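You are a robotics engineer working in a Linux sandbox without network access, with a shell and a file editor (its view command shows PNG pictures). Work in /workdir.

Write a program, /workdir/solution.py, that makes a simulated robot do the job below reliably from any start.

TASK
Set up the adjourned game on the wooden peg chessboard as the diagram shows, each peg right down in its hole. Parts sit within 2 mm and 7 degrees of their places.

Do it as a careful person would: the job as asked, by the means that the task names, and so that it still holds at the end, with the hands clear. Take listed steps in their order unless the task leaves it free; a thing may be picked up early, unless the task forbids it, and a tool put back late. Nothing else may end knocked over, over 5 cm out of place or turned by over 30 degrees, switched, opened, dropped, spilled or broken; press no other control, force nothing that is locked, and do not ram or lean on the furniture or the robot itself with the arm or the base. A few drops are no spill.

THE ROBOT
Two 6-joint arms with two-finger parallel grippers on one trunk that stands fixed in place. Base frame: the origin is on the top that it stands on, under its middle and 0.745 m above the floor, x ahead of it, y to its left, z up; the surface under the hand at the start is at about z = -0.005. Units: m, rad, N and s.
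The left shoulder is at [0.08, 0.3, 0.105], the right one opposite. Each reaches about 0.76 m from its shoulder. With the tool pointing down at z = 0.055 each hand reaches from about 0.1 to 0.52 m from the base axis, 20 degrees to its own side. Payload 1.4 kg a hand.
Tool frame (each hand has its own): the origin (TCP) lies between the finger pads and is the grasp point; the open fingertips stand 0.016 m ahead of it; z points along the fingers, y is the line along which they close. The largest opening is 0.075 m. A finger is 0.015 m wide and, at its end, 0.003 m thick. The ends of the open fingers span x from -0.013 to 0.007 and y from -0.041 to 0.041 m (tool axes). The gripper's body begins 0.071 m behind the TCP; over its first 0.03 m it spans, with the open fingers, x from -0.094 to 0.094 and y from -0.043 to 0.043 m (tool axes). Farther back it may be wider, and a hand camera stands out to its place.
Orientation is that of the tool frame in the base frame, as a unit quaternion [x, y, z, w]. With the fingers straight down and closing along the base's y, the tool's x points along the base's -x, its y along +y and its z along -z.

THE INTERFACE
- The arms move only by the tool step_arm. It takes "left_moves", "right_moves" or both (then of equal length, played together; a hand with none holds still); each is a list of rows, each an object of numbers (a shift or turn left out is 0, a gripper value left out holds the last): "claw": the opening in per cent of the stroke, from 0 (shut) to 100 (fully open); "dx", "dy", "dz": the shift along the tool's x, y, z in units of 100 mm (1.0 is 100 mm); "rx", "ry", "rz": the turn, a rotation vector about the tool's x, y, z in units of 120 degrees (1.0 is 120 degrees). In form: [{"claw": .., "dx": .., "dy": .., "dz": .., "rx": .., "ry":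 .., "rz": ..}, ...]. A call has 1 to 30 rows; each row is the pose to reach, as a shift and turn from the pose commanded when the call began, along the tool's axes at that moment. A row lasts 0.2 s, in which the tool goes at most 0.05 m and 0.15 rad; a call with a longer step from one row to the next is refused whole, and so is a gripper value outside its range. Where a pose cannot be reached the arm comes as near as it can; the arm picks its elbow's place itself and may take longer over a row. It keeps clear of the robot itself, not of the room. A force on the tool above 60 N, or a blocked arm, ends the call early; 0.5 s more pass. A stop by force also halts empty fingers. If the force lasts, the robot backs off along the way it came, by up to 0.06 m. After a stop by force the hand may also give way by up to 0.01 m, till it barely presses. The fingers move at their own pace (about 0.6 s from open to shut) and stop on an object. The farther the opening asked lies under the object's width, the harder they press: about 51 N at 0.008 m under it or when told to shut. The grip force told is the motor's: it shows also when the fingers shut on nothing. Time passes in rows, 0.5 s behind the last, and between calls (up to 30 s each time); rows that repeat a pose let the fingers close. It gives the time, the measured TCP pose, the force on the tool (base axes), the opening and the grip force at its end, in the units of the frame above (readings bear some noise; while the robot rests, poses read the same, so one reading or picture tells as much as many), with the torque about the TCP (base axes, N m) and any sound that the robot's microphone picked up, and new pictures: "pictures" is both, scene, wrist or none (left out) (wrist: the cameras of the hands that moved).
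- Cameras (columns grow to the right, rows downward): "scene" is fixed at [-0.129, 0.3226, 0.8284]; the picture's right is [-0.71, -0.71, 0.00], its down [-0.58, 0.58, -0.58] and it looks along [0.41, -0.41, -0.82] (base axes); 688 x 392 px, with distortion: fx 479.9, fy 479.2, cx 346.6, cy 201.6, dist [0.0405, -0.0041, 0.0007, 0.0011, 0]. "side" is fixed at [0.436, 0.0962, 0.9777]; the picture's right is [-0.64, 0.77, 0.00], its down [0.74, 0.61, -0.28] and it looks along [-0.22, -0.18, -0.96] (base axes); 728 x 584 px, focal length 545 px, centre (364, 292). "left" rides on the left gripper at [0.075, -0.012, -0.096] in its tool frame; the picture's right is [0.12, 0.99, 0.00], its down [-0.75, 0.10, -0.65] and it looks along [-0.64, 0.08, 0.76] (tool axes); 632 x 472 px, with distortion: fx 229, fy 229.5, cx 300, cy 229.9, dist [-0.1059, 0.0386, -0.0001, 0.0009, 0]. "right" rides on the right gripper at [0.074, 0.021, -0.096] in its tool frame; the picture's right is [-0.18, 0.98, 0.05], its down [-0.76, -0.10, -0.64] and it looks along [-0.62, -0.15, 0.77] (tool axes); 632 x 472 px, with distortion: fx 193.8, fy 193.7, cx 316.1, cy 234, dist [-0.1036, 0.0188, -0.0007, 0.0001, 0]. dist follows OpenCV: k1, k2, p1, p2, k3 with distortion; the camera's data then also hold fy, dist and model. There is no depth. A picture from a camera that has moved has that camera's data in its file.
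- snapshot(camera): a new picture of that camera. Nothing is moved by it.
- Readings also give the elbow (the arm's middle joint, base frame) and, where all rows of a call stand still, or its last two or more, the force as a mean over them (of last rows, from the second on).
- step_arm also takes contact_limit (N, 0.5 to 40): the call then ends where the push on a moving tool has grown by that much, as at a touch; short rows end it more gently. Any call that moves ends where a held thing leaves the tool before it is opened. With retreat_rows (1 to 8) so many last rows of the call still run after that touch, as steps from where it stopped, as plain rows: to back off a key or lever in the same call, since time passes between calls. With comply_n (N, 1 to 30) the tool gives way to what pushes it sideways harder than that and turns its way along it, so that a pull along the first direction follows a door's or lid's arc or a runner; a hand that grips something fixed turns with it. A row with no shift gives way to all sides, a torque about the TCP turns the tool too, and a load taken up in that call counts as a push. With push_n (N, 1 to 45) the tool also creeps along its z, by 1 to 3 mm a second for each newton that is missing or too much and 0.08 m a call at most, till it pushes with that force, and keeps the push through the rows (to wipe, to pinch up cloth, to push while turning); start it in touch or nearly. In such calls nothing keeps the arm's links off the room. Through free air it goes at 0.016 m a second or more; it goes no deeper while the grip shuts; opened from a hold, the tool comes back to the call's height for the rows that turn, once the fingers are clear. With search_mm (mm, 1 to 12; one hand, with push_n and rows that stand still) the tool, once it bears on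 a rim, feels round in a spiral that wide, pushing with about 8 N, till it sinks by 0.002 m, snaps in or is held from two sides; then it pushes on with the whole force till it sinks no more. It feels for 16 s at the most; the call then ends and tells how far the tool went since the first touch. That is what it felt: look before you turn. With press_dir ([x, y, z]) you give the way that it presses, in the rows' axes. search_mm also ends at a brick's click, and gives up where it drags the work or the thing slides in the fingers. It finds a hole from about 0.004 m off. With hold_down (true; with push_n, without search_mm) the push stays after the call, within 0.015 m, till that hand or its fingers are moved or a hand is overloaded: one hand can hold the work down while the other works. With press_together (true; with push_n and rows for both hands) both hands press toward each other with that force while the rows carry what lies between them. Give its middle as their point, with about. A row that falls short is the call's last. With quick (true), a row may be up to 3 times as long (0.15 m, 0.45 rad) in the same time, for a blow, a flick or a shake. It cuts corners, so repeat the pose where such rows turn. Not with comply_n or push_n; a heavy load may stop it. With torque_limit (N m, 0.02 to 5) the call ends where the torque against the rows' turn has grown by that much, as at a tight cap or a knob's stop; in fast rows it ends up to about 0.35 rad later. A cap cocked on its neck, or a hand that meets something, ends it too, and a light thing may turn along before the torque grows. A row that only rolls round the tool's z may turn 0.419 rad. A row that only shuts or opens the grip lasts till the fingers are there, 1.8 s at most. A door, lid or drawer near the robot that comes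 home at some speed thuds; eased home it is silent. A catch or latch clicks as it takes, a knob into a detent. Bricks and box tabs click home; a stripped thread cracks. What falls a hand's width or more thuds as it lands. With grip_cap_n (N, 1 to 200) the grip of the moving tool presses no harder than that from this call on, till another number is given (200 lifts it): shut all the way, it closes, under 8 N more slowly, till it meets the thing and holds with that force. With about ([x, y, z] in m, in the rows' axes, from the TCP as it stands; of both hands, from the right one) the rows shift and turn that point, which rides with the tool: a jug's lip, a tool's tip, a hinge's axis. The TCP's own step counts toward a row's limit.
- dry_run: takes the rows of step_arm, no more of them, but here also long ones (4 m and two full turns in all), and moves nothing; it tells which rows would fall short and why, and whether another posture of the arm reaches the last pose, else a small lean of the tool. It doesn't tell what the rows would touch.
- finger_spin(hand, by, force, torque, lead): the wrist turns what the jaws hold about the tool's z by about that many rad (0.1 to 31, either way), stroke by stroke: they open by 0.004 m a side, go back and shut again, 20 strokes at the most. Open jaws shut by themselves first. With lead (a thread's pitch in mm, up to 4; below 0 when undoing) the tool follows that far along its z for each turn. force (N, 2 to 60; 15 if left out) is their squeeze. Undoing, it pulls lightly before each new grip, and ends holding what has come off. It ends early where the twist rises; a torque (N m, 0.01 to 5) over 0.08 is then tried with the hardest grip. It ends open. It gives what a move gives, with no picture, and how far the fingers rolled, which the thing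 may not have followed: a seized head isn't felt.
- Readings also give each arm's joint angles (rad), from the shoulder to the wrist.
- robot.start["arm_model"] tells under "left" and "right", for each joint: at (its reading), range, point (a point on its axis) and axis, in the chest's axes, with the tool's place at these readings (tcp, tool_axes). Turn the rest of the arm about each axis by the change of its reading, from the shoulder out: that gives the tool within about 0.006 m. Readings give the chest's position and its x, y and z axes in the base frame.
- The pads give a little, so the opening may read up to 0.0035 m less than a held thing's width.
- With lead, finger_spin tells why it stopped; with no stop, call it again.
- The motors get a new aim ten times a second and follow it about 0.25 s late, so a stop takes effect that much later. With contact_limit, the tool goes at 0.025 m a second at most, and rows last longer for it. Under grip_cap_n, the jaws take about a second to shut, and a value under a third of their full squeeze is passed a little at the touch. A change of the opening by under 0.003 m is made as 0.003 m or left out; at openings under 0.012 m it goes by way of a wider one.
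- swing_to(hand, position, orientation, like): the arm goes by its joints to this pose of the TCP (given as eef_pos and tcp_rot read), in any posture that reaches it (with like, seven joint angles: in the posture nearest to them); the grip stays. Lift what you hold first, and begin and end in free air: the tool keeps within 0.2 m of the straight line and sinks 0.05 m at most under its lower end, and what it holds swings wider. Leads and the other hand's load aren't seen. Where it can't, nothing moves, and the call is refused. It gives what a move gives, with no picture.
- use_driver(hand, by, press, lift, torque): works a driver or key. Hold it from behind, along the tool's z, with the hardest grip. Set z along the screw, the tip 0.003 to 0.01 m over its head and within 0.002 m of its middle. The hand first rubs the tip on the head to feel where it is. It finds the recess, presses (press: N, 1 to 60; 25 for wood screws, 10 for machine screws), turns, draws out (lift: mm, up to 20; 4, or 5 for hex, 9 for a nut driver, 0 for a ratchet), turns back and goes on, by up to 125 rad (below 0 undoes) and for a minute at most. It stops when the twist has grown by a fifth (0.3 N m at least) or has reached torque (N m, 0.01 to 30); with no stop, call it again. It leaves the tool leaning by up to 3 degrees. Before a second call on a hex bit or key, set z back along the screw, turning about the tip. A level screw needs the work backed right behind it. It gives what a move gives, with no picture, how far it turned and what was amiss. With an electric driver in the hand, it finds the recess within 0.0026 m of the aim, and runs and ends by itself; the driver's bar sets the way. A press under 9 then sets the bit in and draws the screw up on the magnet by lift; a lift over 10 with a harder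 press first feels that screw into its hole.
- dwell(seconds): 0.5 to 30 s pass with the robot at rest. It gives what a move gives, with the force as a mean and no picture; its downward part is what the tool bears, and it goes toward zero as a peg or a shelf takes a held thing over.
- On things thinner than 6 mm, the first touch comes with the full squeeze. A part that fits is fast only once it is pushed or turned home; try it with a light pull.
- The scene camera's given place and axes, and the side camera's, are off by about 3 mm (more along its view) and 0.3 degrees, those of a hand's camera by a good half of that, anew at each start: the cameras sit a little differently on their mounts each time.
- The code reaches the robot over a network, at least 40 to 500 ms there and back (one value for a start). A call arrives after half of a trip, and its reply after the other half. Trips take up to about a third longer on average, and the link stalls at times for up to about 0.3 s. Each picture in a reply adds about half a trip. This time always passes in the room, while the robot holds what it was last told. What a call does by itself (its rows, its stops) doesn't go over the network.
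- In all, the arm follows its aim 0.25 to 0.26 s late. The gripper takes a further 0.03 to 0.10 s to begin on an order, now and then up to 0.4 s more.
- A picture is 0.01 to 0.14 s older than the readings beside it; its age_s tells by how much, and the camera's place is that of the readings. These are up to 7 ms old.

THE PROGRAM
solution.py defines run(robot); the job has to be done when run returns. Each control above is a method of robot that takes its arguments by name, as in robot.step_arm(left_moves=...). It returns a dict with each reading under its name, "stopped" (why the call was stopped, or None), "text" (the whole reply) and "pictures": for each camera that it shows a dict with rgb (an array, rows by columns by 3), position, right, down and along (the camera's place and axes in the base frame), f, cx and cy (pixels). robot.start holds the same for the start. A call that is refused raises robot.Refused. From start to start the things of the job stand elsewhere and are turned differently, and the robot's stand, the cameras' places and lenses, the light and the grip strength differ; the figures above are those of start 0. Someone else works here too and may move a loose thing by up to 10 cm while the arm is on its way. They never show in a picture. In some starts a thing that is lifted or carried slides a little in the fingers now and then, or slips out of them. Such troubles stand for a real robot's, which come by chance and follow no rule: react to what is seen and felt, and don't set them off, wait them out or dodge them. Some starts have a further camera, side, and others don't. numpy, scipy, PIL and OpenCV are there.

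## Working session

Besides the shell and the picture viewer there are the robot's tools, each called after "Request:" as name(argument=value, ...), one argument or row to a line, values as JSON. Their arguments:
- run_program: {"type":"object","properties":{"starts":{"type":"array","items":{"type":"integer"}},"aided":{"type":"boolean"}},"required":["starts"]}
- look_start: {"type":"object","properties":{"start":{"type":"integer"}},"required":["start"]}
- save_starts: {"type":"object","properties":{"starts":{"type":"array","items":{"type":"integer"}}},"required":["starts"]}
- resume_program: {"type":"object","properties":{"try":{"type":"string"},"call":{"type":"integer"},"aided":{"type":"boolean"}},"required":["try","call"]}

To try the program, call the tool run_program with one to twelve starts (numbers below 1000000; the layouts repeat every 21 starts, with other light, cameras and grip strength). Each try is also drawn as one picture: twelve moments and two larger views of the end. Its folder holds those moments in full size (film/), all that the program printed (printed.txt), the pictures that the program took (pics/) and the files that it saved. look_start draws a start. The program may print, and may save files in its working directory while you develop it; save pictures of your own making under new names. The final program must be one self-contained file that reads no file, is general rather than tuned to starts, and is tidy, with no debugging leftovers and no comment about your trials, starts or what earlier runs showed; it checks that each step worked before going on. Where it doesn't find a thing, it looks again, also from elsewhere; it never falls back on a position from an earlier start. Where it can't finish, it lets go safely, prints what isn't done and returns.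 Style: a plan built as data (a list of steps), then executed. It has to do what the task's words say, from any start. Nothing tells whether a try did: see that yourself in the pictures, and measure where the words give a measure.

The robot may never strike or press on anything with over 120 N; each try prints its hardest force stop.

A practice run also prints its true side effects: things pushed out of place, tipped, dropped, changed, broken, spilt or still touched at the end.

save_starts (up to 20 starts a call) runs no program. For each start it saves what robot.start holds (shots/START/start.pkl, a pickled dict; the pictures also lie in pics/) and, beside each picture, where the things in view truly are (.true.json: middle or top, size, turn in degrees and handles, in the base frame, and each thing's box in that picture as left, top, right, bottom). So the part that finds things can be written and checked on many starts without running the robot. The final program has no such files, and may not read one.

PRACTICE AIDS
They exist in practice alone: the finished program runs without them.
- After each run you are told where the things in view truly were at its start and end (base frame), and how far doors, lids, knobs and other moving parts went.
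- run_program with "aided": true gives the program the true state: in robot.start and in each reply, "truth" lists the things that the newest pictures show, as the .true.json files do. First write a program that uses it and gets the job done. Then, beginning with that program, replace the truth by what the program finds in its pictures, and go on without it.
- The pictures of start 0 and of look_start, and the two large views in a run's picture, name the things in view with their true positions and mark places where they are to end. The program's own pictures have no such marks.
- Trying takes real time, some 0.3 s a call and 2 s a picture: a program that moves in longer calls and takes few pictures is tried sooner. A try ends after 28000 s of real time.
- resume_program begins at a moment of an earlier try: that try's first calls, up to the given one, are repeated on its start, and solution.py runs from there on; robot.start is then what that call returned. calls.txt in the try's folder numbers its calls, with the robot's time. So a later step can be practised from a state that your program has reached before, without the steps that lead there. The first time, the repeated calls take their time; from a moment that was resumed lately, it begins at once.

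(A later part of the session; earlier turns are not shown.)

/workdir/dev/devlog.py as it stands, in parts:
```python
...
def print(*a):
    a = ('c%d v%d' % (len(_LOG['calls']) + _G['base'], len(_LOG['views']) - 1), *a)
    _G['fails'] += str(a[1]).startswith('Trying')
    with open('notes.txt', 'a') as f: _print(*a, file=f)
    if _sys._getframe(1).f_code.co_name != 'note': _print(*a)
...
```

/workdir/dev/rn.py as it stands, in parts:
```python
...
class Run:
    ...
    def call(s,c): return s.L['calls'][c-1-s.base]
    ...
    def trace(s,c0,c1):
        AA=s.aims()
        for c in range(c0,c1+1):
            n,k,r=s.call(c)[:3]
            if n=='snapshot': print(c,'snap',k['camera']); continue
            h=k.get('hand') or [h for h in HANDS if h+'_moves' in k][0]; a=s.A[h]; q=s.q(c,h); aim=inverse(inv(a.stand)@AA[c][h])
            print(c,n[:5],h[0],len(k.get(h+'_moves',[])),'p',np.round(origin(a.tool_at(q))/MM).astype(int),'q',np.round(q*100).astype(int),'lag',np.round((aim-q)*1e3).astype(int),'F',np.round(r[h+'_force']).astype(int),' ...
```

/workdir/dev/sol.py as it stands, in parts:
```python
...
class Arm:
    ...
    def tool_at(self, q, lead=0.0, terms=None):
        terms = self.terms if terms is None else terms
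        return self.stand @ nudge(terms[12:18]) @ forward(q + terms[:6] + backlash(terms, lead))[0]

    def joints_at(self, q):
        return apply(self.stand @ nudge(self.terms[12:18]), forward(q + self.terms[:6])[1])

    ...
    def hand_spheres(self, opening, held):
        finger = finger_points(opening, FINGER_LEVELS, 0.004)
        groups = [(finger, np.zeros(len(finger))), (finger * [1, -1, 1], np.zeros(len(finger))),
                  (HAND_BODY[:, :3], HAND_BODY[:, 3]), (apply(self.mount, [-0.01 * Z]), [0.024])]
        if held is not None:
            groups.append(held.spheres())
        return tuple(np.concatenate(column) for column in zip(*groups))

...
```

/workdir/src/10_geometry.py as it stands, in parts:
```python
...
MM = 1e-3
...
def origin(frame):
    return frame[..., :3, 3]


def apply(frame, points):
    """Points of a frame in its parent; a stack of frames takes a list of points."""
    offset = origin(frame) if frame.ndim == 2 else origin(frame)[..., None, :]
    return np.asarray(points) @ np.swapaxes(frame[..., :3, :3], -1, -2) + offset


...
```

```bash
cd /workdir && cat src/50_scene.py src/70_survey.py dev/rn.py dev/hooks.py dev/devlog.py build.py
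```

```text
# ---------------------------------------------------------------- what is in the way

SAFE_HEIGHT = 0.07      # loose things on the table are lower than this
POLE = [Rod(-0.03 * Z, 0.01 * Z, 0.06), Rod(0 * Z, Z, 0.028)]
ARM_STANDS = [solid for base in ARM_BASE.values() for solid in (
    Box(shift(0.058, base[1], 0.02), (0.09, 0.22, 0.04)), Rod(base + 0.03 * Z, base + 0.1 * Z, 0.048))]
# About the zone round the robot that its controller keeps the hands out of.
KEEP_CLEAR = [Rod(-0.03 * Z, 0.006 * Z, 0.069), POLE[1]] + [solid for base in ARM_BASE.values() for solid in (
    Box(shift(*base[:2], 0.058), (0.078, 0.236, 0.1)), Rod(base, base + (0.01, 0, 0.105), 0.05))]


def leaning_plane(foot_x, foot_y=0.0, yaw=0.0):
    """Frame of a card's face that leans away from the robot, its origin on the table."""
    return shift(foot_x, foot_y) @ turn(Z, yaw - np.pi / 2) @ turn(X, CARD_LEAN)


class Scene:
    """What is known of the table."""

    def __init__(self):
        self.board = None
        self.card = None
        self.trays = []
        self.pieces = []
        self.arms = []
        self.anchored = False

    def anchor(self):
        """Fits the board's place and both arms' calibration together."""
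        arms = [arm for arm in self.arms if arm.sightings]
        misfits = [arm.misfit() for arm in arms]

        def split(values):
            return shift(*values[:2]) @ turn(Z, values[2]), values[3:].reshape(len(arms), -1)

        def errors(values):
            world_shift, terms = split(values)
            return np.concatenate([f(row, world_shift) for f, row in zip(misfits, terms)])

        start = np.concatenate([np.zeros(3)] + [arm.terms for arm in arms])
        world_shift, terms = split(least_squares(errors, start, x_scale="jac", max_nfev=20).x)
        self.board = world_shift @ self.board
        for arm, row in zip(arms, terms):
            arm.terms = row
            arm.sightings = [(*sighting[:3], self.board) for sighting in arm.sightings]

    def hole(self, square):
        """The frame of a piece that sits right down on a (file, rank) square."""
        file, rank = square
        return self.board @ shift((file - 3.5) * SQUARE, (rank - 3.5) * SQUARE, -PEG)

    def seated(self, square):
        """The piece that sits right down in the square's hole, or None."""
        return next((piece for piece in self.pieces if piece.axis[2] > np.cos(7 * DEG)
                     and length(origin(piece.frame) - origin(self.hole(square))) < 0.003), None)

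    def board_points(self):
        span = np.linspace(-0.11, 0.11, 7)
        return apply(self.board, grid(span, span))

    def on_board(self, piece):
        return (abs(apply(inv(self.board), piece.middle)[:2]) < BOARD_SIZE[:2] / 2).all()

    def move_board(self, board):
        """Takes a new pose for the board; the pieces on it go along."""
        for piece in filter(self.on_board, self.pieces):
            piece.frame = board @ inv(self.board) @ piece.frame
        self.board = board

    def blocks(self):
        return self.trays + ([] if self.board is None else [Box(self.board, BOARD_SIZE)])

    def surface(self, points):
        """Height of what a piece would rest on at these points."""
        return np.max([block.size[2] * (block.distance(points * [1, 1, 0] + 0.005 * Z) < 0)
                       for block in self.blocks()], 0)

    def footing(self, piece):
        """1 for a piece that rests on something, less the more it floats or is sunk in."""
        corners = np.vstack(PARTS[piece.kind])
        points = apply(piece.frame, corners)
        gaps = np.min([block.distance(points) for block in self.blocks()], 0)
        in_hole = piece.upright & (corners[:, 2] < PEG) & (gaps < 0)
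        gap = np.minimum(np.where(in_hole, 0, gaps), points[:, 2]).min()
        return 1 / np.hypot(1, (gap / 0.006) ** 2)

    def in_sight(self, eye, points):
        clear = np.ones(points.shape[:-1], bool)
        low = points[..., 2] < BOARD_SIZE[2]
        for block in self.blocks():
            clear[low] &= block.entry(eye, points[low]) > 1
        return clear

    def overlapped(self, eye, points, piece):
        """Whether points of a piece are in one line of sight with any other piece."""
        others = [other.spheres() for other in self.pieces if 0.002 < other.distance(piece.middle) < 0.09]
        if not others:
            return np.zeros(len(points), bool)
        centres, radii = (np.concatenate(column) for column in zip(*others))
        along = unit(points - eye) @ (centres - eye).T
        return (length(centres - eye) ** 2 - along ** 2 < radii ** 2).any(1)

    def connectors(self):
        """The parts that stand in the foam tray."""
        return [Box(tray.frame @ shift(z=0.02), tray.size + (-0.02, -0.024, 0.02))
                for tray in self.trays if tray.size is FOAM_SIZE]

    def card_box(self):
        return Box(self.card @ shift(0.058, -0.01, 0.002), (0.43, 0.33, 0.05))

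    def surroundings(self, known_free):
        """The robot's own stand, the card, and bounds for what lies beyond the work area.

        The bounds give way to the points in known_free, where pieces were seen to stand.
        """
        x, y, _ = np.transpose([[0.42, -0.39, 0], [0.42, 0.45, 0], *known_free])
        if self.board is not None:
            x = np.append(x, self.board[0, 3] + 0.11)
            y = np.append(y, self.board[1, 3] + np.array([-0.38, 0.38]))
        solids = POLE + ARM_STANDS + self.connectors() + [
            Box(leaning_plane(x.max() + 0.015), (4, 4, 1)),
            Box(shift(0, y.min() - 0.04) @ turn(X, -np.pi / 2), (4, 4, 1)),
            Box(shift(0, y.max() + 0.04) @ turn(X, np.pi / 2), (4, 4, 1))]
        if self.card is not None:
            solids.append(self.card_box())
        return solids

    def clearance(self, arm, q, opening, held=None, floor=0, ignore=None, known_free=(), alone=False):
        """The arm's least gap to anything in each posture; if alone, with the other arm at rest."""
        solids = self.surroundings(known_free) + self.blocks() + [Box(shift(z=floor), (4, 4, 1))]
        solids += [piece for piece in self.pieces if piece is not ignore]
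        solids += [rod for other in self.arms if other is not arm
                   for rod in other.rods(REST if alone else other.q)]
        return arm.gaps(q, opening, held, solids)


# ---------------------------------------------------------------- choosing viewpoints

def viewing_postures(arm, count=1500):
    """Random postures in free air from which the camera looks down or ahead."""
    q = arm.random.uniform([-1.7, -0.3, 0.8, 0.2, -1.0, -2.0], [1.7, 0.9, 2.2, 1.5, 1.0, 2.0],
                           (12 * count, 6))
    tool = arm.tool_at(q)
    x, y, z = origin(tool).T
    q = q[(x > 0.08) & (z > 0.1) & (z < 0.34) & (tool[:, 2, 2] < -0.3)][:2 * count]
    margin = 0.012 if len(arm.sightings) > 2 else 0.029
    return q[arm.scene.clearance(arm, q, STROKE, floor=SAFE_HEIGHT, alone=True) > margin][:count]


def choose_views(arms, points, normal, distance, count, enough=0.0):
    """Postures that together show the points from about this distance and from several sides.

    Fewer than count are chosen once a further view would add less than enough per point.
    """
    points = np.reshape(points, (-1, 3))
    owners, postures, quality, directions = [], [], [], []
    for arm in arms:
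        q = viewing_postures(arm)
        camera = arm.tool_at(q) @ arm.mount
        free = cv2.erode(arm.free_picture(STROKE), np.ones((25, 25), np.uint8))
        sight = origin(camera)[:, None] - points
        facing = np.clip((unit(sight) @ normal - 0.4) / 0.3, 0, 1)
        nearness = np.minimum(distance * np.sqrt(arm.lens.focal[0] / 230) / length(sight), 1) ** 3
        owners += [arm] * len(q)
        postures.extend(q)
        quality.extend(arm.lens.shows(apply(inv(camera), points), free) * facing * nearness)
        directions.extend(unit(sight).astype(np.float32))
    quality, directions = np.array(quality), np.array(directions)
    gain, chosen = quality.copy(), []
    for _ in range(count):
        best = gain.sum(1).argmax()
        if gain[best].mean() <= enough:
            break
        chosen.append((owners[best], postures[best]))
        alike = np.clip(1 - length(directions - directions[best]) / 0.6, 0, 1)
        gain *= 1 - quality[best] ** 0.5 * (0.45 + 0.55 * alike)
    return sorted(chosen, key=lambda choice: (choice[0].hand, choice[1][5]))
"loads a logged run (016 on) as View objects of the current code"
import pickle,numpy as np,cv2,time,sys
from common import sheet,crop
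from sol import *
import sol as S
from data import text,show,POS,align
np.set_printoptions(precision=1,suppress=True,linewidth=200)
class Run:
    def __init__(s,run):
        s.dir=f'/workdir/runs/{run}'; L=s.L=pickle.load(open(s.dir+'/log.pkl','rb')); s.base=L.get('base',0)
        sc=s.sc=Scene(); sc.board=L['board']; sc.card=L['card']; sc.anchored=True
        sc.trays=[Box(b[0],FOAM_SIZE if b[1][0]<.14 else RACK_SIZE) for b in L['trays']]
        import glob,os
        F=sorted((f for f in glob.glob(s.dir+'/pics/*.png') if not os.path.basename(f).startswith('000_')),key=lambda f:int(os.path.basename(f).split('_')[0]))
        C=[i+1+s.base for i,c in enumerate(L['calls']) if c[0]=='snapshot']; s.pic=dict(zip(C,F[-len(C):]))
        it=iter(range(1,9))
        class R:
            start=L['start']
            def __getattr__(_,n): return lambda **k: s.reply(next(it)+s.base)
        r=R(); sc.arms=[Arm(r,h,sc) for h in HANDS]; s.A=dict(zip(HANDS,sc.arms))
        for a in sc.arms: a.terms=L['terms'][a.hand]; a.q=a.aim=REST
    def call(s,c): return s.L['calls'][c-1-s.base]
    def reply(s,c):
        n,k,r=s.call(c)[:3]
        if n=='snapshot':
            h=k['camera']; r=dict(r,pictures={h:dict(r['pictures'][h],rgb=cv2.imread(s.pic[c])[...,::-1].copy())})
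        return r
    def view(s,n,state=True):
        m=s.L['views'][n]; a=s.A[m['hand']]; a.aim=m['q']+m['lead']; a.q=m['q']; a.opening=m['opening']; a.terms=m['terms']
        a.held=m['held'] and Piece(*m['held'])
        v=View(a,s.reply(m['call']+s.base)['pictures'][a.hand]); v.tag=m['tag']; v.n=n; v.call=m['call']+s.base; v.board_in_camera=m['board_in_camera']; v.m=m
        v.pose,v.tool=m['pose'],m['tool']
        if state: s.sc.pieces=[Piece(*p) for p in m['pieces']]; s.sc.board=m['board']
        v.truth=s.call(v.call)[2].get('truth'); return v
    def q(s,c,h):
        r=s.call(c)[2]; a=s.A[h]
        return inverse(inv(a.stand)@pose(Rotation.from_quat(r[h+'_tcp_rot']).as_matrix(),r[h+'_eef_pos']))
    def aims(s):
        "commanded pose (base frame) of each hand after each call"
        A={h:None for h in HANDS}; out={}
        for i,(n,k,r,*_) in enumerate(s.L['calls']):
            if isinstance(r,str): continue
            if n=='swing_to': A[k['hand']]=pose(Rotation.from_quat(k['orientation']).as_matrix(),k['position'])
            for h in HANDS:
                if n=='step_arm' and h+'_moves' in k:
                    w=k[h+'_moves'][-1]; A[h]=A[h]@nudge([w.get(x,0)*120*DEG for x in('rx','ry','rz')]+[w.get(x,0)*.1 for x in('dx','dy','dz')])
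                    if r['stopped']: A[h]=pose(Rotation.from_quat(r[h+'_tcp_rot']).as_matrix(),r[h+'_eef_pos'])
            out[i+1+s.base]=dict(A)
        return out
    def trace(s,c0,c1):
        AA=s.aims()
        for c in range(c0,c1+1):
            n,k,r=s.call(c)[:3]
            if n=='snapshot': print(c,'snap',k['camera']); continue
            h=k.get('hand') or [h for h in HANDS if h+'_moves' in k][0]; a=s.A[h]; q=s.q(c,h); aim=inverse(inv(a.stand)@AA[c][h])
            print(c,n[:5],h[0],len(k.get(h+'_moves',[])),'p',np.round(origin(a.tool_at(q))/MM).astype(int),'q',np.round(q*100).astype(int),'lag',np.round((aim-q)*1e3).astype(int),'F',np.round(r[h+'_force']).astype(int),'w%.0f'%(r[h+'_grip_width']/MM),(r['stopped'] or '')[:40])
_MAXT, _MAXF = 1800, 2


# ==== dev logging (not part of the final program)
import pickle as _pickle, time as _time, traceback as _tb, sys as _sys, copy as _copy, os as _os
_LOG = dict(calls=[], views=[], events=[]); _G = dict(job=None, truth=[], base=0)
_G.update(t0=_time.time(), fails=0); _MAXT, _MAXF = 2700, 3
class _Abort(BaseException): pass
class _Rec:
    def __init__(s, r): s._r = r; s.start = r.start; s.Refused = r.Refused
    def __getattr__(s, n):
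        def f(**k):
            try: r = getattr(s._r, n)(**k)
            except s.Refused as e: _LOG['calls'].append((n, k, str(e))); print('REFUSED', n, str(e)[:200]); raise
            _LOG['calls'].append((n, k, dict(r, truth=r.get('truth') if n == 'snapshot' else None, pictures={h: dict(p, rgb=None) for h, p in r['pictures'].items()})))
            if _time.time() - _G['t0'] > _MAXT or _G['fails'] > _MAXF: raise _Abort()
            if r.get('truth') and n == 'snapshot': _G['truth'] = r['truth']
            t = r['text'].split('time_s')[0].strip()
            if n != 'snapshot' and t and 'every row' not in t: print('  [robot]', t[:200])
            return r
        return f
_init, _refresh = View.__init__, View.refresh
def _vinit(s, *a):
    s.meta = dict(n=len(_LOG['views']), call=len(_LOG['calls']), tag=_sys._getframe(2).f_code.co_name, hand=a[0].hand, held=_pk(a[0].held), pieces=[_pk(p) for p in a[0].scene.pieces]); s.n = s.meta['n']
    _LOG['views'].append(s.meta); _init(s, *a)
def _vrefresh(s):
    _refresh(s); s.meta.update(pose=s.pose, tool=s.tool, q=s.q, lead=s.lead, opening=s.opening, board_in_camera=s.board_in_camera, terms=s.arm.terms, board=s.arm.scene.board)
View.__init__, View.refresh = _vinit, _vrefresh
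_pk = lambda p: p and (p.colour, p.kind, p.frame, p.score)
_print = print
def print(*a):
    a = ('c%d v%d' % (len(_LOG['calls']) + _G['base'], len(_LOG['views']) - 1), *a)
    _G['fails'] += str(a[1]).startswith('Trying')
    with open('notes.txt', 'a') as f: _print(*a, file=f)
    if _sys._getframe(1).f_code.co_name != 'note': _print(*a)
np.set_printoptions(precision=1, suppress=True, linewidth=200)
def _terr(p):
    "error of a piece against the truth"
    for t in _G['truth']:
        if 'chessboard' in t['name']: _G['tb'] = t
    b, sc = _G.get('tb'), _G['job'].scene
    T = [t for t in _G['truth'] if t['name'].startswith(f'{p.colour} peg {p.kind}')]
    if not b or not T: return ''
    k = np.round((heading(sc.board[:3, 0]) - b['yaw'] * DEG) / (np.pi / 2)); W = sc.board @ turn(Z, -k * np.pi / 2) @ inv(shift(*b['centre'][:2], b['centre'][2] + .011) @ turn(Z, b['yaw'] * DEG))
    t = min(T, key=lambda t: length(apply(W, t['centre']) - p.middle))
    return f"err{(p.middle - apply(W, t['centre'])) / MM} tilt {np.degrees(np.arccos(min(1, p.axis[2]))):.0f}/{t['tilt']}"
def note(tag, *a):
    if tag in ('pick', 'put', 'check'):
        d = (a[1].middle - a[0].middle) / MM
        if tag != 'check' or a[1].score < .3 or length(d) > 1.5: print(' ', tag, a[0], 'score %.2f>%.2f' % (a[0].score, a[1].score), 'd', d, _terr(a[1]))
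    elif tag == 'held': print('  held score %.2f' % a[1].score, 'dtip', a[2].tool[:3, :3].T @ (a[1].at(0) - a[0].at(0)) / MM, 'sl %.0f' % (slant_of(a[1].moved(inv(a[2].tool))) / DEG), 'w %.1f' % (a[2].opening / MM), _terr(a[1]))
    elif tag == 'found': print('found', ' '.join('%s%s:%.2f/%.2f' % (p.colour[0], p.kind[:2], p.score, l) for p, l in a[0]))
    elif tag == 'move':
        m = a[0]; print('MOVE', m.piece, 'abcdefgh'[a[1][0]] + str(a[1][1] + 1), m.arm.hand, 'cost %.1f' % m.cost, 'h%.0f slant%.0f' % (m.grip.height / MM, m.grip.slant / DEG), 'pad', m.grip.pad[::2] / MM, 'open %.0f' % (m.pick.opening / MM), 'swing' * (m.swing_to is not None), 'stopover' * (len(m.places) > 1), 'at', m.piece.middle / MM)
    else: print(' ', tag, *a)
_fill = Job.fill
def _sfill(s, sq):
    r = [a.robot for a in s.arms]
    for a in s.arms: a.robot = None
    st = dict(scene={k: v for k, v in vars(s.scene).items() if k not in ('arms', 'pieces', 'trays')}, trays=[(b.frame, b.size is FOAM_SIZE) for b in s.scene.trays], pieces=[_pk(p) for p in s.scene.pieces], position=s.position,
              arms=[{k: v for k, v in vars(a).items() if k in ('terms', 'sightings', 'aim', 'q', 'opening', 'motor_angles', 'given_mount', 'random')} for a in s.arms])
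    for a, x in zip(s.arms, r): a.robot = x
    _os.makedirs('ck', exist_ok=True); _pickle.dump(st, open('ck/%d.pkl' % (len(_LOG['calls']) + _G['base']), 'wb'))
    return _fill(s, sq)
Job.fill = _sfill
_jinit = Job.__init__
def _ji(s, r): _G['job'] = s; _jinit(s, r)
Job.__init__ = _ji
exec(open('/workdir/dev/hooks.py').read())
_run = run
def run(robot):
    t = _time.time(); c = _time.process_time()
    try: _run(_Rec(robot))
    except _Abort: print('ABORTED; open', len(_G['job'].open_squares()))
    finally:
        sc = _G['job'].scene
        _pickle.dump(dict(start=robot.start, calls=_LOG['calls'], views=_LOG['views'], board=sc.board, card=sc.card, trays=[(b.frame, b.size) for b in sc.trays], terms={a.hand: a.terms for a in sc.arms}), open('log.pkl', 'wb'))
        print('real %.0f cpu %.0f' % (_time.time() - t, _time.process_time() - c))
import glob,sys
s=''.join(open(f).read() for f in sorted(glob.glob('/workdir/src/*.py')))
import re
clean=re.sub(r'\n *note\(.*','',s)
open('/workdir/dev/sol.py','w').write(clean)
dev=s+open('/workdir/dev/devlog.py').read().replace("exec(open('/workdir/dev/hooks.py').read())",open('/workdir/dev/hooks.py').read())
open('/workdir/dev/soldev.py','w').write(dev)
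if 'lib' not in sys.argv: open('/workdir/solution.py','w').write(clean if 'final' in sys.argv else dev)
```

```bash
cd /workdir && grep -n "red king" -A400 runs/018_start11/notes.txt | cut -c1-190 | head -60; echo ------; grep -n "MOVE red knight" -A22 runs/018_start2/notes.txt | cut -c1-190; tail -12 runs/018_start2/notes.txt | cut -c1-190; echo -----; tail -12 runs/018_start14/notes.txt | cut -c1-250
```

```text
133:c683 v100 MOVE red king h8 right cost 12.4 h43 slant80 pad [-1. 10.] open 28  stopover at [ 428.3 -216.6    7.7]
134:c690 v101   pick red king score 0.59>0.53 d [ 1.1 -0.5 -0.2] err[ 0.1 -0.6 -0.4] tilt 93/94
135-c698 v101   grip [-0.9  0.2 -1.6] 13.3
136:c700 v101 Trying anew: the red king cannot be put down as it is held
137-c730 v107 found rki:0.53/1.00
138:c730 v107 MOVE red king h8 right cost 11.5 h43 slant90 pad [-1. 10.] open 28  stopover at [ 239.5 -388.3    7.3]
139:c735 v108   pick red king score 0.53>0.40 d [-0.8  2.5 -0. ] err[-1.3  1.1 -0.7] tilt 94/94
140-c752 v108 Trying anew: the right hand is held off its way
141:c811 v125   check red king score 0.53>0.52 d [-0.8 -1.3 -0.9] err[-1.3 -2.6 -1.6] tilt 93/94
142-c811 v125 found 
143:c811 v125 MOVE red king h8 right cost 13.2 h53 slant-100 pad [-4.  12.5] open 22 swing  at [ 238.7 -389.6    6.4]
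144-c816 v125 Trying anew: stopped in row 6 (right hand): the force on the tool passed its limit at 65 N (the readings are from after the stop); the commanded pose is now the measured one
145-c817 v125 ABORTED; open 1
146-c817 v125 real 1076 cpu 129
------
66:c398 v65 MOVE red knight f6 right cost 1.0 h33 slant-20 pad [-1.  7.] open 25   at [ 481.6 -229.6   22. ]
67-c403 v66   pick red knight score 0.37>0.51 d [ 1.1  1.  -0.1] err[ 0.6 -0.6 -1.1] tilt 0/0
68-c411 v66   grip [ 0.9  1.8 -0.5] 8.8
69-c413 v66 Trying anew: stopped in row 7 (right hand): the held thing left the tool; the commanded pose is now the measured one
70-c437 v72 found rkn:0.37/0.38
71-c437 v72 MOVE cream bishop b3 left cost 0.4 h35 slant-10 pad [-1.  7.] open 28   at [434.1 146.5  26.4]
72-c444 v73   pick cream bishop score 0.74>0.74 d [ 0.9 -0.3 -0.1] err[ 2.3 -0.8  1.3] tilt 0/0
73-c449 v73   grip [ 0.5 -0.2 -1.1] 12.3
74-c455 v74   held score 0.65 dtip [-0.2 -0.1 -0.8] sl -10 w 12.3 err[ 0.7 -0.6 -0. ] tilt 1/2
75-c457 v75   held score 0.63 dtip [-0.1  0.3 -0.4] sl -10 w 12.3 err[-0.  -1.3  0.1] tilt 1/1
76-c469 v75   down [-0.  -0.8  0.3] True
77-c470 v75   press [ 1.2  0.3 -0.1]
78-c475 v76   put cream bishop score 0.74>0.53 d [ 0.3 -0.7  0. ] err[ 0.7 -0.8  1. ] tilt 0/0
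79-c475 v76 MOVE red bishop c5 right cost 0.2 h35 slant-10 pad [-1.  7.] open 28   at [ 260.3 -409.9   26.4]
80-c482 v77   pick red bishop score 0.41>0.47 d [ 0.   0.4 -0.1] err[-2.   0.5  1.2] tilt 0/0
81-c487 v77   grip [ 0.2 -0.9 -1.4] 12.3
82-c493 v78   held score 0.65 dtip [-1.2 -0.5 -0.1] sl -9 w 12.3 err[-0.6  0.4  0.6] tilt 2/2
83-c495 v79   held score 0.60 dtip [-0.1 -0.4  0.4] sl -9 w 12.3 err[ 0.5 -0.1  0.7] tilt 2/2
84-c507 v79   down [ 1.3 -0.3  0. ] True
85-c508 v79   press [ 0.8 -0.3 -0. ]
86-c513 v80   put red bishop score 0.41>0.56 d [1.  0.3 0. ] err[1.3 0.1 1. ] tilt 0/0
87-c513 v80 MOVE red rook f8 right cost 4.7 h40 slant-70 pad [-1. 10.] open 28 swing  at [ 326.2 -208.3   16.5]
88-c518 v81   pick red rook score 0.54>0.55 d [ 0. -1.  0.] err[-1.4 -1.8  0.5] tilt 44/45
c757 v107   held score 0.64 dtip [-47.9  -5.9  62.6] sl -5 w 12.6 err[ 1.7  1.6 -1.1] tilt 43/41
c764 v108   held score 0.62 dtip [ 1.1  0.  -0.8] sl -6 w 12.3 err[-0.  -1.3 -0.5] tilt 1/3
c766 v109   held score 0.52 dtip [-0.4 -0.1  0.5] sl -5 w 12.3 err[ 0.1 -0.4 -0.5] tilt 2/2
c769 v109   down [ 0.1 -0.4 -1.1] True
c770 v109   press [-0.1  0.2 -1.6]
c775 v110   put red king score 0.50>0.61 d [-0.2  0.1  0. ] err[-0.7 -0.7  0. ] tilt 0/0
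c797 v116   check cream rook score 0.69>0.45 d [-0.6 -0.1  1.5] err[-0.5 -0.3  2. ] tilt 0/0
c797 v116 found 
c797 v116 open [(5, 5)]
c819 v122 found 
c819 v122 open [(5, 5)]
c821 v122 real 1123 cpu 160
-----
c358 v68   held score 0.50 dtip [0.9 0.6 1.2] sl -10 w 11.1 err[-50.3 -34.8  77.2] tilt 1/0
c360 v69   held score 0.52 dtip [-0.8 -0.1 -0. ] sl -8 w 11.1 err[-46.  -33.2  25.9] tilt 2/0
c369 v69   down [-0.  -1.4 -0.2] True
c370 v69   press [ 0.1 -0.4 -1.6]
c375 v70   put red pawn score 0.46>0.67 d [-0.6 -1.  -0. ] err[-46.9 -35.8  -0.5] tilt 0/0
c375 v70 MOVE cream rook e1 left cost 5.1 h37 slant-30 pad [-1.  7.] open 28   at [478.9 124.4  23.8]
c382 v71   pick cream rook score 0.64>0.67 d [ 0.   0.6 -0. ] err[-1.4  1.   0.8] tilt 0/0
c387 v71   grip [-0.8 -0.1  0.1] 14.5
c391 v71 REFUSED swing_to it found no way there; nothing moved
c391 v71 Trying anew: swing_to was refused: it found no way there; nothing moved
c392 v71 REFUSED swing_to it found no way there; nothing moved
c392 v71 real 571 cpu 115
```

```bash
cd /workdir/dev && python - <<'E'
from rn import *
R=Run('018_start11')
R.trace(696,704); R.trace(732,754); R.trace(812,816)
print(R.call(814)[2]['text'][:300]); 
for c in range(812,817): print(c,R.call(c)[0], R.call(c)[2]['text'][:150].replace('\n',' '))
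E
```

```text
696 step_ r 3 p [ 417 -207   22] q [ 28  41 174  83 -18 -92] lag [ 0 17  5 -9 -6 -2] F [0 1 0] w28 
697 step_ r 1 p [ 418 -208   15] q [ 27  43 174  81 -18 -92] lag [ -5   9  11 -15   8   6] F [-2 -1  1] w28 
698 step_ r 2 p [ 420 -209   14] q [ 27  42 174  81 -18 -92] lag [-3 11  7 -5 10  4] F [ 0 -1 -1] w13 
699 step_ r 3 p [ 418 -209   32] q [ 27  41 169  88 -18 -91] lag [ -3 -20  -8   8   5   3] F [-1 -1 -1] w13 
700 step_ r 7 p [ 417 -210  108] q [ 26  36 145 117 -18 -91] lag [ -2 -16 -14  12   2   6] F [-2  0 -1] w13 
701 swing l 0 p [250 290 208] q [ -1 -30 174 149  -1   0] lag [1 1 0 1 2 1] F [0 0 0] w28 
702 step_ l 1 p [250 290 208] q [ -1 -30 174 149  -1   0] lag [1 1 0 1 2 1] F [1 0 1] w28 
703 swing r 0 p [ 417 -210  108] q [ 26  36 145 117 -18 -91] lag [-2  0  0  2  1  0] F [ 1  1 -1] w13 
704 step_ r 1 p [ 417 -210  108] q [ 27  36 145 117 -18 -91] lag [-2  0  0  2  1  0] F [1 0 0] w13 
732 swing r 0 p [ 235 -394  107] q [-34 -23 210 118   7  95] lag [ -1 -11  11  10 -13  -8] F [ 1 -1  1] w28 Traceback (most recent call last):
  File "<stdin>", line 3, in <module>
  File "/workdir/dev/rn.py", line 55, in trace
    h=k.get('hand') or [h for h in HANDS if h+'_moves' in k][0]; a=s.A[h]; q=s.q(c,h); aim=inverse(inv(a.stand)@AA[c][h])
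                                                                             ~~~^^^^^
  File "/workdir/dev/rn.py", line 37, in q
    return inverse(inv(a.stand)@pose(Rotation.from_quat(r[h+'_tcp_rot']).as_matrix(),r[h+'_eef_pos']))
                                                        ~^^^^^^^^^^^^^^
KeyError: 'right_tcp_rot'
```

```bash
cd /workdir && ls runs/018_start11 runs/018_start11/film; cat src/10_geometry.py
```

```text
runs/018_start11:
calls.txt
ck
film
film.png
log.pkl
notes.txt
pics
printed.txt
solution.py

runs/018_start11/film:
00_0s.png
01_35s.png
02_74s.png
03_130s.png
04_186s.png
05_304s.png
06_420s.png
07_576s.png
08_758s.png
09_937s.png
10_1097s.png
11_1265s.png
"""Sets up the position that the diagram shows on the peg chessboard.

Everything is measured with the two hand cameras. The world frame lies close to the base
frame, with z = 0 on the table; the board's checker pattern ties both arms to it.
Lengths are in metres and angles in radians unless a comment says otherwise.
"""
import itertools
from collections import Counter
from copy import copy
from dataclasses import dataclass, replace
from functools import cached_property

import cv2
import numpy as np
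from scipy import ndimage
from scipy.optimize import least_squares, linear_sum_assignment
from scipy.spatial import cKDTree
from scipy.spatial.transform import Rotation

MM = 1e-3
DEG = np.pi / 180
X, Y, Z = np.eye(3)
inv = np.linalg.inv


class Failed(Exception):
    """A step did not have the result it should have."""


class OutOfReach(Failed):
    """A step was given up before it touched anything."""


# ---------------------------------------------------------------- geometry

def length(v):
    return np.sqrt(np.einsum("...i,...i", v, v))


def unit(v):
    return v / (length(v)[..., None] + 1e-12)


def vec(*parts):
    return np.stack(np.broadcast_arrays(*parts), -1).astype(float)


def pose(rotation=np.eye(3), position=np.zeros(3)):
    """Homogeneous transform; leading axes of the arguments give a stack of them."""
    shape = np.broadcast_shapes(np.shape(rotation)[:-2], np.shape(position)[:-1])
    result = np.zeros(shape + (4, 4))
    result[..., :3, :3], result[..., :3, 3], result[..., 3, 3] = rotation, position, 1
    return result


def shift(x=0.0, y=0.0, z=0.0):
    return pose(position=vec(x, y, z))


def turn(axis, angle):
    cross = np.cross(np.eye(3), axis)
    angle = np.asarray(angle, float)[..., None, None]
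    return pose(np.eye(3) + np.sin(angle) * cross + (1 - np.cos(angle)) * (cross @ cross))


def nudge(six):
    """Transform from a rotation vector followed by a shift."""
    return pose(cv2.Rodrigues(np.array(six[:3], float))[0], six[3:])


def rotation_vector(frame):
    return Rotation.from_matrix(frame[..., :3, :3]).as_rotvec()


def origin(frame):
    return frame[..., :3, 3]


def apply(frame, points):
    """Points of a frame in its parent; a stack of frames takes a list of points."""
    offset = origin(frame) if frame.ndim == 2 else origin(frame)[..., None, :]
    return np.asarray(points) @ np.swapaxes(frame[..., :3, :3], -1, -2) + offset


def heading(v):
    return np.arctan2(v[..., 1], v[..., 0])


def grid(xs, ys, z=0.0):
    """Points of a plane, as rows (y) by columns (x) by 3."""
    return vec(np.asarray(xs)[None, :], np.asarray(ys)[:, None], z)


def combinations(*choices):
    """One flat array per list of choices, covering every combination."""
    return [a.ravel() for a in np.meshgrid(*choices, indexing="ij")]


# ---------------------------------------------------------------- arm kinematics

HANDS = ("left", "right")
ARM_BASE = {"left": np.array([0.06, 0.3, 0.0]), "right": np.array([0.06, -0.3, 0.0])}
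SHOULDER = (0.02, 0.105)            # outward and upward from the arm's base
UPPER_ARM = 0.264
FOREARM = np.hypot(0.245, 0.06)
FOREARM_BEND = np.arctan2(0.06, 0.245)
WRIST_LINK = 0.074
WRIST_CENTRE = np.array([-0.044, 0.0, -0.1663])     # in the tool frame
DOWN = np.diag([-1.0, 1.0, -1.0, 1.0])
# Joints: swivel, shoulder, elbow, wrist pitch, wrist side tilt, roll.
JOINT_MIN = np.array([-2.2, -1.5, 0.45, -1.53, -1.45, -2.04])
JOINT_MAX = np.array([2.2, 2.0, 3.0, 1.53, 1.45, 2.04])
DEAD_BAND = np.array([5, 15, 9, 13, 10, 8]) * 1e-3    # how far friction lets a joint trail


def forward(q):
    """Tool pose, and the places of shoulder, elbow and both wrist joints, from the arm's base."""
    swivel, shoulder, elbow, pitch, side, roll = np.moveaxis(np.asarray(q, float), -1, 0)
    pitch = shoulder + elbow + pitch
    out, up = SHOULDER
    joints = []
    for link, angle in ((0.0, shoulder), (UPPER_ARM, shoulder),
                        (FOREARM, shoulder + elbow - FOREARM_BEND), (WRIST_LINK, pitch)):
        out, up = out + link * np.sin(angle), up + link * np.cos(angle)
        joints.append(vec(out * np.cos(swivel), out * np.sin(swivel), up))
    tool = turn(Z, swivel) @ turn(Y, pitch - np.pi) @ turn(X, side) @ turn(Z, roll) @ DOWN
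    tool[..., :3, 3] = joints[-1] - tool[..., :3, :3] @ WRIST_CENTRE
    return tool, np.stack(joints, -2)


def inverse(tool):
    """Joint angles for a tool pose given from the arm's base; see joint_margin for validity."""
    wrist = origin(tool) + tool[..., :3, :3] @ WRIST_CENTRE
    swivel = heading(wrist)
    m = turn(Z, -swivel) @ tool @ DOWN
    pitch = np.arctan2(m[..., 0, 2], m[..., 2, 2])
    side = -np.arcsin(np.clip(m[..., 1, 2], -1, 1))
    roll = np.arctan2(m[..., 1, 0], m[..., 1, 1])
    out = length(wrist[..., :2]) + WRIST_LINK * np.sin(pitch) - SHOULDER[0]
    up = wrist[..., 2] + WRIST_LINK * np.cos(pitch) - SHOULDER[1]
    cosine = (out ** 2 + up ** 2 - UPPER_ARM ** 2 - FOREARM ** 2) / (2 * UPPER_ARM * FOREARM)
    bend = np.arccos(np.clip(cosine, -1, 1))
    shoulder = np.arctan2(out, up) - np.arctan2(FOREARM * np.sin(bend),
                                                UPPER_ARM + FOREARM * np.cos(bend))
    elbow = bend + FOREARM_BEND
    return vec(swivel, shoulder, elbow, pitch + np.pi - shoulder - elbow, side, roll)


def joint_margin(q):
    """Angle left to the nearest joint limit; below zero the pose is out of reach."""
    return np.minimum(q - JOINT_MIN, JOINT_MAX - q).min(-1)
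```

```bash
cd /workdir/dev && sed -i "s/            if n=='snapshot': print(c,'snap',k\['camera'\]); continue/            if n=='snapshot': print(c,'snap',k['camera']); continue\n            if n=='dry_run' or isinstance(r,str): print(c,n,(r if isinstance(r,str) else r['text'])[:100]); continue/" rn.py && python - <<'E'
from rn import *
R=Run('018_start11')
R.trace(732,754); R.trace(812,816)
E
```

```text
732 swing r 0 p [ 235 -394  107] q [-34 -23 210 118   7  95] lag [ -1 -11  11  10 -13  -8] F [ 1 -1  1] w28 
733 dry_run every row is in reach
734 step_ r 5 p [ 213 -417   85] q [-32 -23 222 110 -13  93] lag [ -31   32   81 -130  178    2] F [12 10 28] w28 
735 snap right
736 step_ r 8 p [ 206 -418   81] q [-31 -22 224 110 -16  94] lag [ -36   36  100 -181  238   18] F [17 12 37] w28 
737 step_ r 8 p [ 201 -418   78] q [-31 -21 225 111 -17  95] lag [ -36   35  109 -217  251   17] F [14 12 36] w28 
738 step_ r 9 p [ 199 -416   76] q [-28 -19 226 113 -19  95] lag [  10   27   54 -193  267  -60] F [ 0 -6 24] w28 
739 step_ r 9 p [ 194 -416   74] q [-27 -18 227 113 -21  96] lag [   5   25   60 -226  283  -73] F [ 6 -3 26] w28 
740 step_ r 11 p [ 190 -416   72] q [-28 -17 228 114 -21  95] lag [  -8   22   71 -255  291  -69] F [ 6  0 27] w28 
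741 step_ r 12 p [ 200 -408   74] q [-25 -15 224 115 -19  91] lag [  27   27   19 -234  261  -74] F [-8 -9 18] w28 
742 step_ r 11 p [ 196 -405   72] q [-23 -13 225 116 -19  90] lag [  15   20   55 -274  265  -70] F [ -2 -10  23] w28 
743 step_ r 11 p [ 194 -405   70] q [-22 -13 226 116 -21  90] lag [   3   24   60 -297  284  -68] F [ 5 -4 28] w28 
744 step_ r 13 p [ 265 -369   44] q [-19  -8 223  91   6  81] lag [  4   4  -1 -15  11 -11] F [-1  0  0] w28 
745 step_ r 1 p [ 263 -371   41] q [-20  -9 225  89   6  82] lag [  7 -13   9 -13  -8  -1] F [1 0 0] w28 
746 step_ r 1 p [ 261 -369   34] q [-19  -9 228  87   6  82] lag [ 10  14   7 -13  -8 -13] F [ 0 -1  0] w28 
747 step_ r 3 p [ 249 -379   47] q [-24 -14 227  93   6  86] lag [ -1  -8 -11  11  -5   3] F [ 0  0 -1] w28 
748 step_ r 1 p [ 250 -378   41] q [-24 -13 229  90   6  85] lag [  7  14   8 -11   9  -3] F [-1  0 -1] w28 
749 step_ r 1 p [ 250 -376   33] q [-23 -12 231  87   6  86] lag [  4   9   7 -10  10   8] F [0 0 1] w28 
750 step_ r 3 p [ 241 -383   46] q [-27 -16 229  93   6  90] lag [ -3 -11 -11   8   7   2] F [0 0 0] w28 
751 step_ r 1 p [ 243 -383   41] q [-27 -15 231  91   6  89] lag [  5  11  10 -11  -8  -7] F [0 0 0] w28 
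752 step_ r 1 p [ 241 -382   34] q [-27 -15 233  88   6  89] lag [  7  15   4 -12  -6  -9] F [0 0 1] w28 
753 swing l 0 p [250 290 208] q [ -1 -30 174 149  -1   0] lag [ 1  0  0  0  0 -1] F [0 0 0] w28 
754 step_ l 1 p [250 290 208] q [ -1 -30 174 149  -1   0] lag [ 1  0  0  0  0 -1] F [0 0 0] w28 
812 step_ r 22 p [ 309 -298  116] q [ 30  -2 193 111 -41  -2] lag [ -2 -14  10   9  10 -10] F [1 0 0] w23 
813 step_ r 22 p [ 230 -400  116] q [ -56  -43  220  126  -15 -197] lag [ -2  -3  18  16   5 -24] F [3 2 4] w23 
814 swing r 0 p [ 231 -400  116] q [ -56  -43  220  126  -15 -197] lag [ -3  -4  18  16   6 -23] F [2 0 4] w23 
815 dry_run every row is in reach
816 step_ r 6 p [ 233 -411  115] q [ -51  -50  226  118  -25 -201] lag [0 0 0 0 0 0] F [3 3 6] w23 stopped in row 6 (right hand): the force
```

View /workdir/runs/018_start11/film.png

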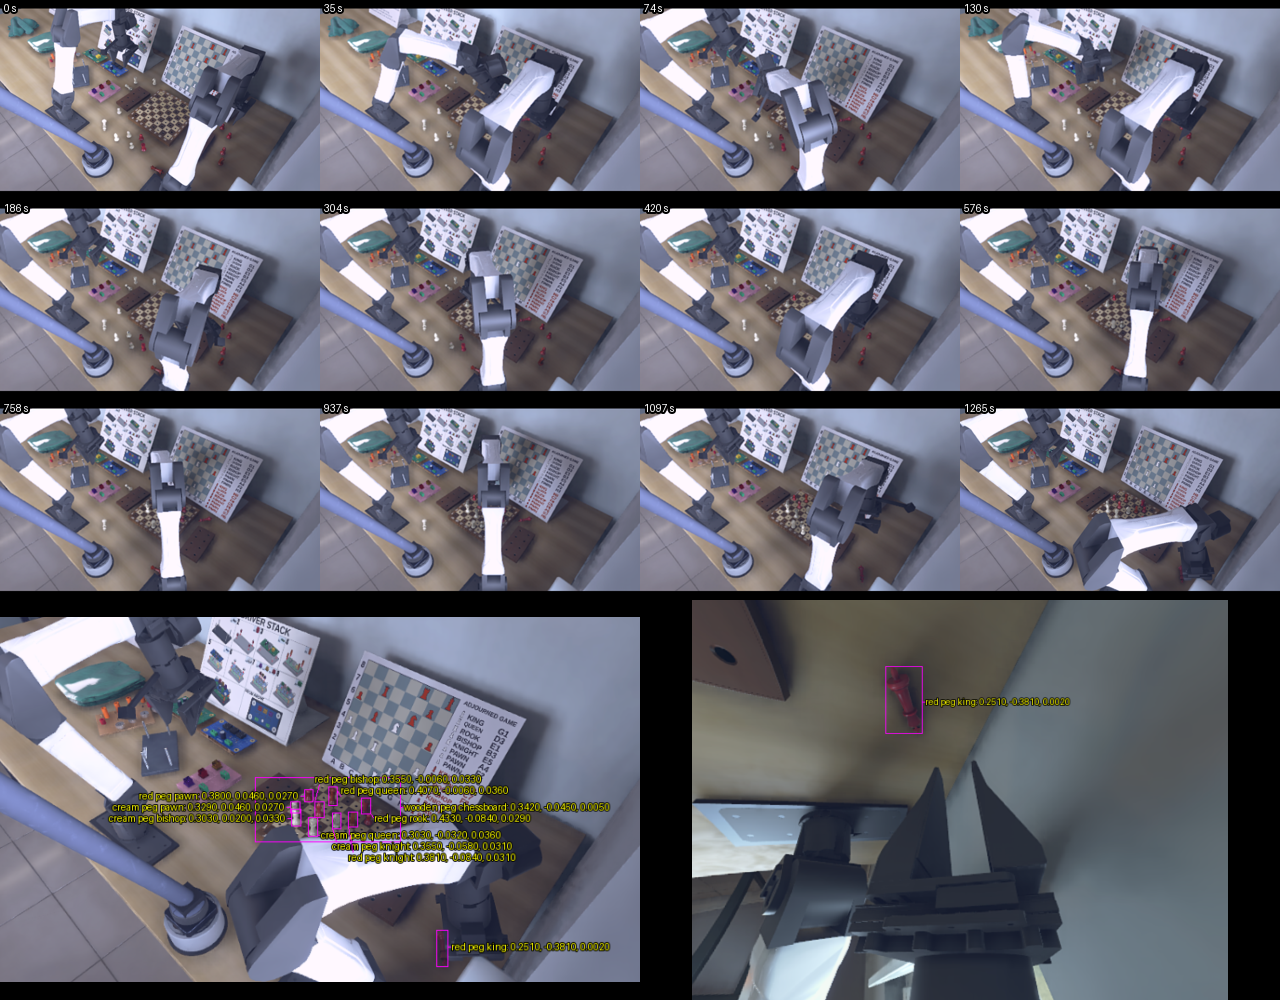

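```bash
cd /workdir/dev && python - <<'E'
from rn import *
R=Run('018_start11')
a=R.A['right']
print('board',origin(R.sc.board)/MM)
for c in (732,734,737,740,743,744,752,814,816):
    q=R.q(c,'right'); T=a.tool_at(q); J=a.joints_at(q)
    print(c,'joints',np.round(J[1:]/MM).tolist(),'cam',np.round(apply(T,origin(a.mount))/MM),'x',np.round(T[:3,0]*100),'y',np.round(T[:3,1]*100))
    cs,rs=a.hand_spheres(.028,None); P=apply(T,cs); k=np.argmin(P[:,1]-rs); print('     ymin',np.round(P[k]/MM),rs[k]/MM)
E
sed -n 1,150p ../src/20_shapes.py
```

```text
board [339.3 -53.3  22. ]
732 joints [[21.0, -287.0, 363.0], [256.0, -378.0, 350.0], [260.0, -379.0, 277.0]] cam [ 154. -421.  198.] x [-86. -51.  -9.] y [-51.  86.  -0.]
     ymin [ 147. -424.  204.] 24.0
734 joints [[21.0, -288.0, 363.0], [255.0, -372.0, 319.0], [256.0, -372.0, 245.0]] cam [ 143. -426.  187.] x [-86. -51.  10.] y [-52.  85. -10.]
     ymin [ 136. -428.  195.] 24.0
737 joints [[27.0, -291.0, 364.0], [259.0, -371.0, 308.0], [255.0, -370.0, 234.0]] cam [ 140. -428.  186.] x [-83. -53.  17.] y [-55.  83.  -7.]
     ymin [ 134. -430.  194.] 24.0
740 joints [[36.0, -294.0, 366.0], [266.0, -367.0, 295.0], [257.0, -363.0, 221.0]] cam [ 139. -427.  185.] x [-79. -56.  26.] y [-59.  81.  -3.]
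     ymin [ 135. -429.  193.] 24.0
743 joints [[45.0, -298.0, 368.0], [278.0, -356.0, 291.0], [265.0, -353.0, 218.0]] cam [ 147. -417.  185.] x [-77. -57.  28.] y [-59.  81.  -0.]
     ymin [ 142. -419.  193.] 24.0
744 joints [[58.0, -301.0, 369.0], [291.0, -353.0, 287.0], [294.0, -353.0, 213.0]] cam [ 187. -397.  136.] x [-85. -52.  -7.] y [-52.  85.   1.]
     ymin [ 180. -399.  143.] 24.0
752 joints [[41.0, -296.0, 367.0], [266.0, -365.0, 276.0], [269.0, -365.0, 203.0]] cam [ 163. -410.  126.] x [-85. -53.  -7.] y [-53.  85.   1.]
     ymin [ 156. -412.  133.] 24.0
814 joints [[-17.0, -252.0, 345.0], [192.0, -392.0, 358.0], [197.0, -395.0, 284.0]] cam [ 307. -362.  206.] x [ 86.  50. -11.] y [ 51. -85.  13.]
     ymin [ 172. -472.  185.] 0.0
816 joints [[-33.0, -247.0, 337.0], [183.0, -377.0, 353.0], [194.0, -383.0, 280.0]] cam [ 306. -361.  202.] x [ 86.  48. -14.] y [ 50. -82.  26.]
     ymin [ 172. -473.  191.] 0.0


# ---------------------------------------------------------------- shapes

SQUARE = 0.026
BOARD_SIZE = np.array([0.236, 0.236, 0.022])
RACK_SIZE = np.array([0.156, 0.08, 0.014])
FOAM_SIZE = np.array([0.132, 0.096, 0.014])
CARD_SQUARE = 0.0324
CARD_LEAN = 60 * DEG
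PEG = 0.009
COLOURS = ("cream", "red")

# Turned outlines as (height over the peg's tip, radius) in mm.
FOOT = [(0, 1.3), (4, 2.75), (8.9, 2.75), (9, 9.7), (11.6, 10), (13.6, 8.3), (15.2, 8.5),
        (17.2, 6.7)]
PROFILES = {kind: np.array(FOOT + upper) * MM for kind, upper in {
    "pawn": [(20, 4.9), (25.9, 3.7), (26, 6.1), (27.5, 6.1), (28.3, 3.3), (30.2, 4.9),
             (33.3, 5.7), (36.2, 4.9), (38.2, 2.9), (39, 0.5)],
    "rook": [(32.5, 5.8), (34, 7.4), (45, 7.4)],
    "knight": [(19, 6.7)],
    "bishop": [(20, 5.4), (31.7, 3.9), (32, 6.8), (33.5, 6.8), (34, 3.7), (37, 5.4), (41, 6.15),
               (45, 4.6), (49.3, 1.4), (50.4, 1.8), (52, 0.5)],
    "queen": [(20.5, 5.5), (37.2, 4.1), (37.5, 7), (39, 7), (39.5, 4.2), (44, 5), (51, 6.9),
              (52.5, 6.7), (53.8, 1.4), (55.5, 1.7), (57, 0.5)],
    "king": [(20.5, 5.7), (39.7, 4.3), (40, 7), (41.5, 7), (42, 4.5), (46, 5.2), (53, 6.7),
             (54.1, 6), (55.3, 1.8), (60, 2.4), (64, 1.4)]}.items()}
# The knight's head: convex (forward, height) outlines in mm of a slab 10 mm thick.
HORSE = [[(-6.4, 19), (-7.6, 29), (-7.2, 33.6), (1.9, 31.2), (6.4, 23.5), (6.4, 19)],
         [(-7.4, 31), (-6.9, 36), (-3.9, 42.7), (2, 47), (3.3, 43.8), (1.9, 31)],
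         [(0, 34), (3.3, 43.8), (9.9, 36.4), (10, 34), (8, 33)]]
KINDS = tuple(PROFILES)
HEIGHT = {kind: PROFILES[kind][-1, 0] for kind in KINDS} | {"knight": 0.047}


def convex_parts(kind):
    """Point sets whose convex hulls together make up a piece."""
    angles = np.linspace(0, 2 * np.pi, 24, endpoint=False)
    rings = [vec(r * np.cos(angles), r * np.sin(angles), h) for h, r in PROFILES[kind]]
    parts = [np.vstack(pair) for pair in zip(rings, rings[1:])]
    if kind == "knight":
        parts += [np.array([(x, y, z) for x, z in part for y in (-5, 5)]) * MM for part in HORSE]
    return parts


PARTS = {kind: convex_parts(kind) for kind in KINDS}


@dataclass(eq=False)
class Piece:
    """A chessman. Its frame has the origin at the peg's tip, z up its axis, x to a knight's nose."""
    colour: str
    kind: str
    frame: np.ndarray
    score: float = 0.0

    def __str__(self):
        return f"{self.colour} {self.kind}"

    @property
    def axis(self):
        return self.frame[:3, 2]

    @property
    def middle(self):
        return self.at(HEIGHT[self.kind] / 2)

    @property
    def upright(self):
        return self.axis[2] > np.cos(25 * DEG)

    def at(self, height):
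        return origin(self.frame) + np.multiply.outer(height, self.axis)

    def moved(self, transform):
        return replace(self, frame=transform @ self.frame)

    def spheres(self):
        heights = np.linspace(0.002, HEIGHT[self.kind] - 0.005, 7)
        return self.at(heights), np.interp(heights, [0.002, 0.008, 0.014, 0.02],
                                           [0.003, 0.01, 0.01, 0.007])

    def distance(self, points):
        x, y, z = np.moveaxis(apply(inv(self.frame), points), -1, 0)
        radial, top = np.hypot(x, y), HEIGHT[self.kind]
        head = np.hypot(np.maximum(abs(x - 0.0012) - 0.004, 0), y) - 0.0055 \
            if self.kind == "knight" else radial - 0.007
        parts = ((radial - 0.003, 0.0, PEG), (radial - 0.01, PEG, 0.015), (head, 0.015, top))
        return np.min([rounded_max(out, np.maximum(low - z, z - high))
                       for out, low, high in parts], 0)


def rounded_max(*gaps):
    """Signed distance to a solid from the distances beyond its perpendicular faces."""
    return np.sqrt(sum(np.maximum(g, 0) ** 2 for g in gaps)) + np.minimum(np.max(gaps, 0), 0)


@dataclass
class Box:
    """A block whose frame lies in the middle of its top face."""
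    frame: np.ndarray
    size: np.ndarray

    def distance(self, points):
        half = np.asarray(self.size) / 2
        beyond = abs(apply(inv(self.frame), points) + Z * half) - half
        return rounded_max(*np.moveaxis(beyond, -1, 0))

    def entry(self, eye, points):
        """At which share of the way from the eye to each point the box is hit; else infinity."""
        half = np.asarray(self.size) / 2
        start, way = apply(inv(self.frame), eye) + Z * half, (points - eye) @ self.frame[:3, :3] + 1e-12
        middle, depth = -start / way, half / abs(way)
        enter, leave = (middle - depth).max(-1), (middle + depth).min(-1)
        return np.where((0 < enter) & (enter < leave), enter, np.inf)


@dataclass
class Rod:
    start: np.ndarray
    end: np.ndarray
    radius: float

    def distance(self, points):
        span, offset = self.end - self.start, points - self.start
        along = np.clip((offset * span).sum(-1) / (span * span).sum(-1), 0, 1)
        return length(offset - along[..., None] * span) - self.radius


# A finger's section along the tool's z: (z, back edge x, thickness). Its front is flat.
FINGER = np.array([(-55, -94, 26), (-45, -80, 21.5), (-38, -65, 18.5), (-22, -45, 11.7),
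                   (-11, -33.7, 7), (16, -6, 2.7)]) * MM
FINGER_FRONT = 0.007
FINGER_TIP = 0.016
STROKE = 0.075
# Spheres (x, y, z, radius) round the gripper's body, its motor and the camera's bracket.
HAND_BODY = np.array([(x, y, -74, 19) for x in (-8, -32, -56, -79) for y in (-30, 0, 30)]
                     + [(-44, 0, -z, 34) for z in (105, 135, 166)]
                     + [(x, 0, -100, 10) for x in (10, 30, 50)]) * MM


def finger_points(opening, levels, spacing):
    """Points on both faces of the finger on the tool's +y side."""
    points = []
    for z in levels:
        back, thickness = (np.interp(z, FINGER[:, 0], FINGER[:, k]) for k in (1, 2))
        count = 2 + int((FINGER_FRONT - back) / (spacing + 0.2 * (FINGER_TIP - z)))
        points += [(x, opening / 2 + y, z) for x in np.linspace(back, FINGER_FRONT, count)
                   for y in (0, thickness)]
    return np.array(points)
```

```bash
cd /workdir && python - <<'E'
import cv2,numpy as np,glob
a=cv2.imread('runs/018_start11/film/11_1265s.png'); b=cv2.imread('runs/018_start11/film/00_0s.png')
print(a.shape)
ims=[a,b]
for s in (0,6,14,5):
    f=glob.glob(f'shots/{s}/pics/*scene.png'); im=cv2.imread(f[0]); ims.append(cv2.resize(im,(a.shape[1],a.shape[0])))
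cv2.imwrite('v/a.png',np.vstack([np.hstack(ims[i:i+2]) for i in (0,2,4)]))
E
```

```text
(400, 640, 3)
```

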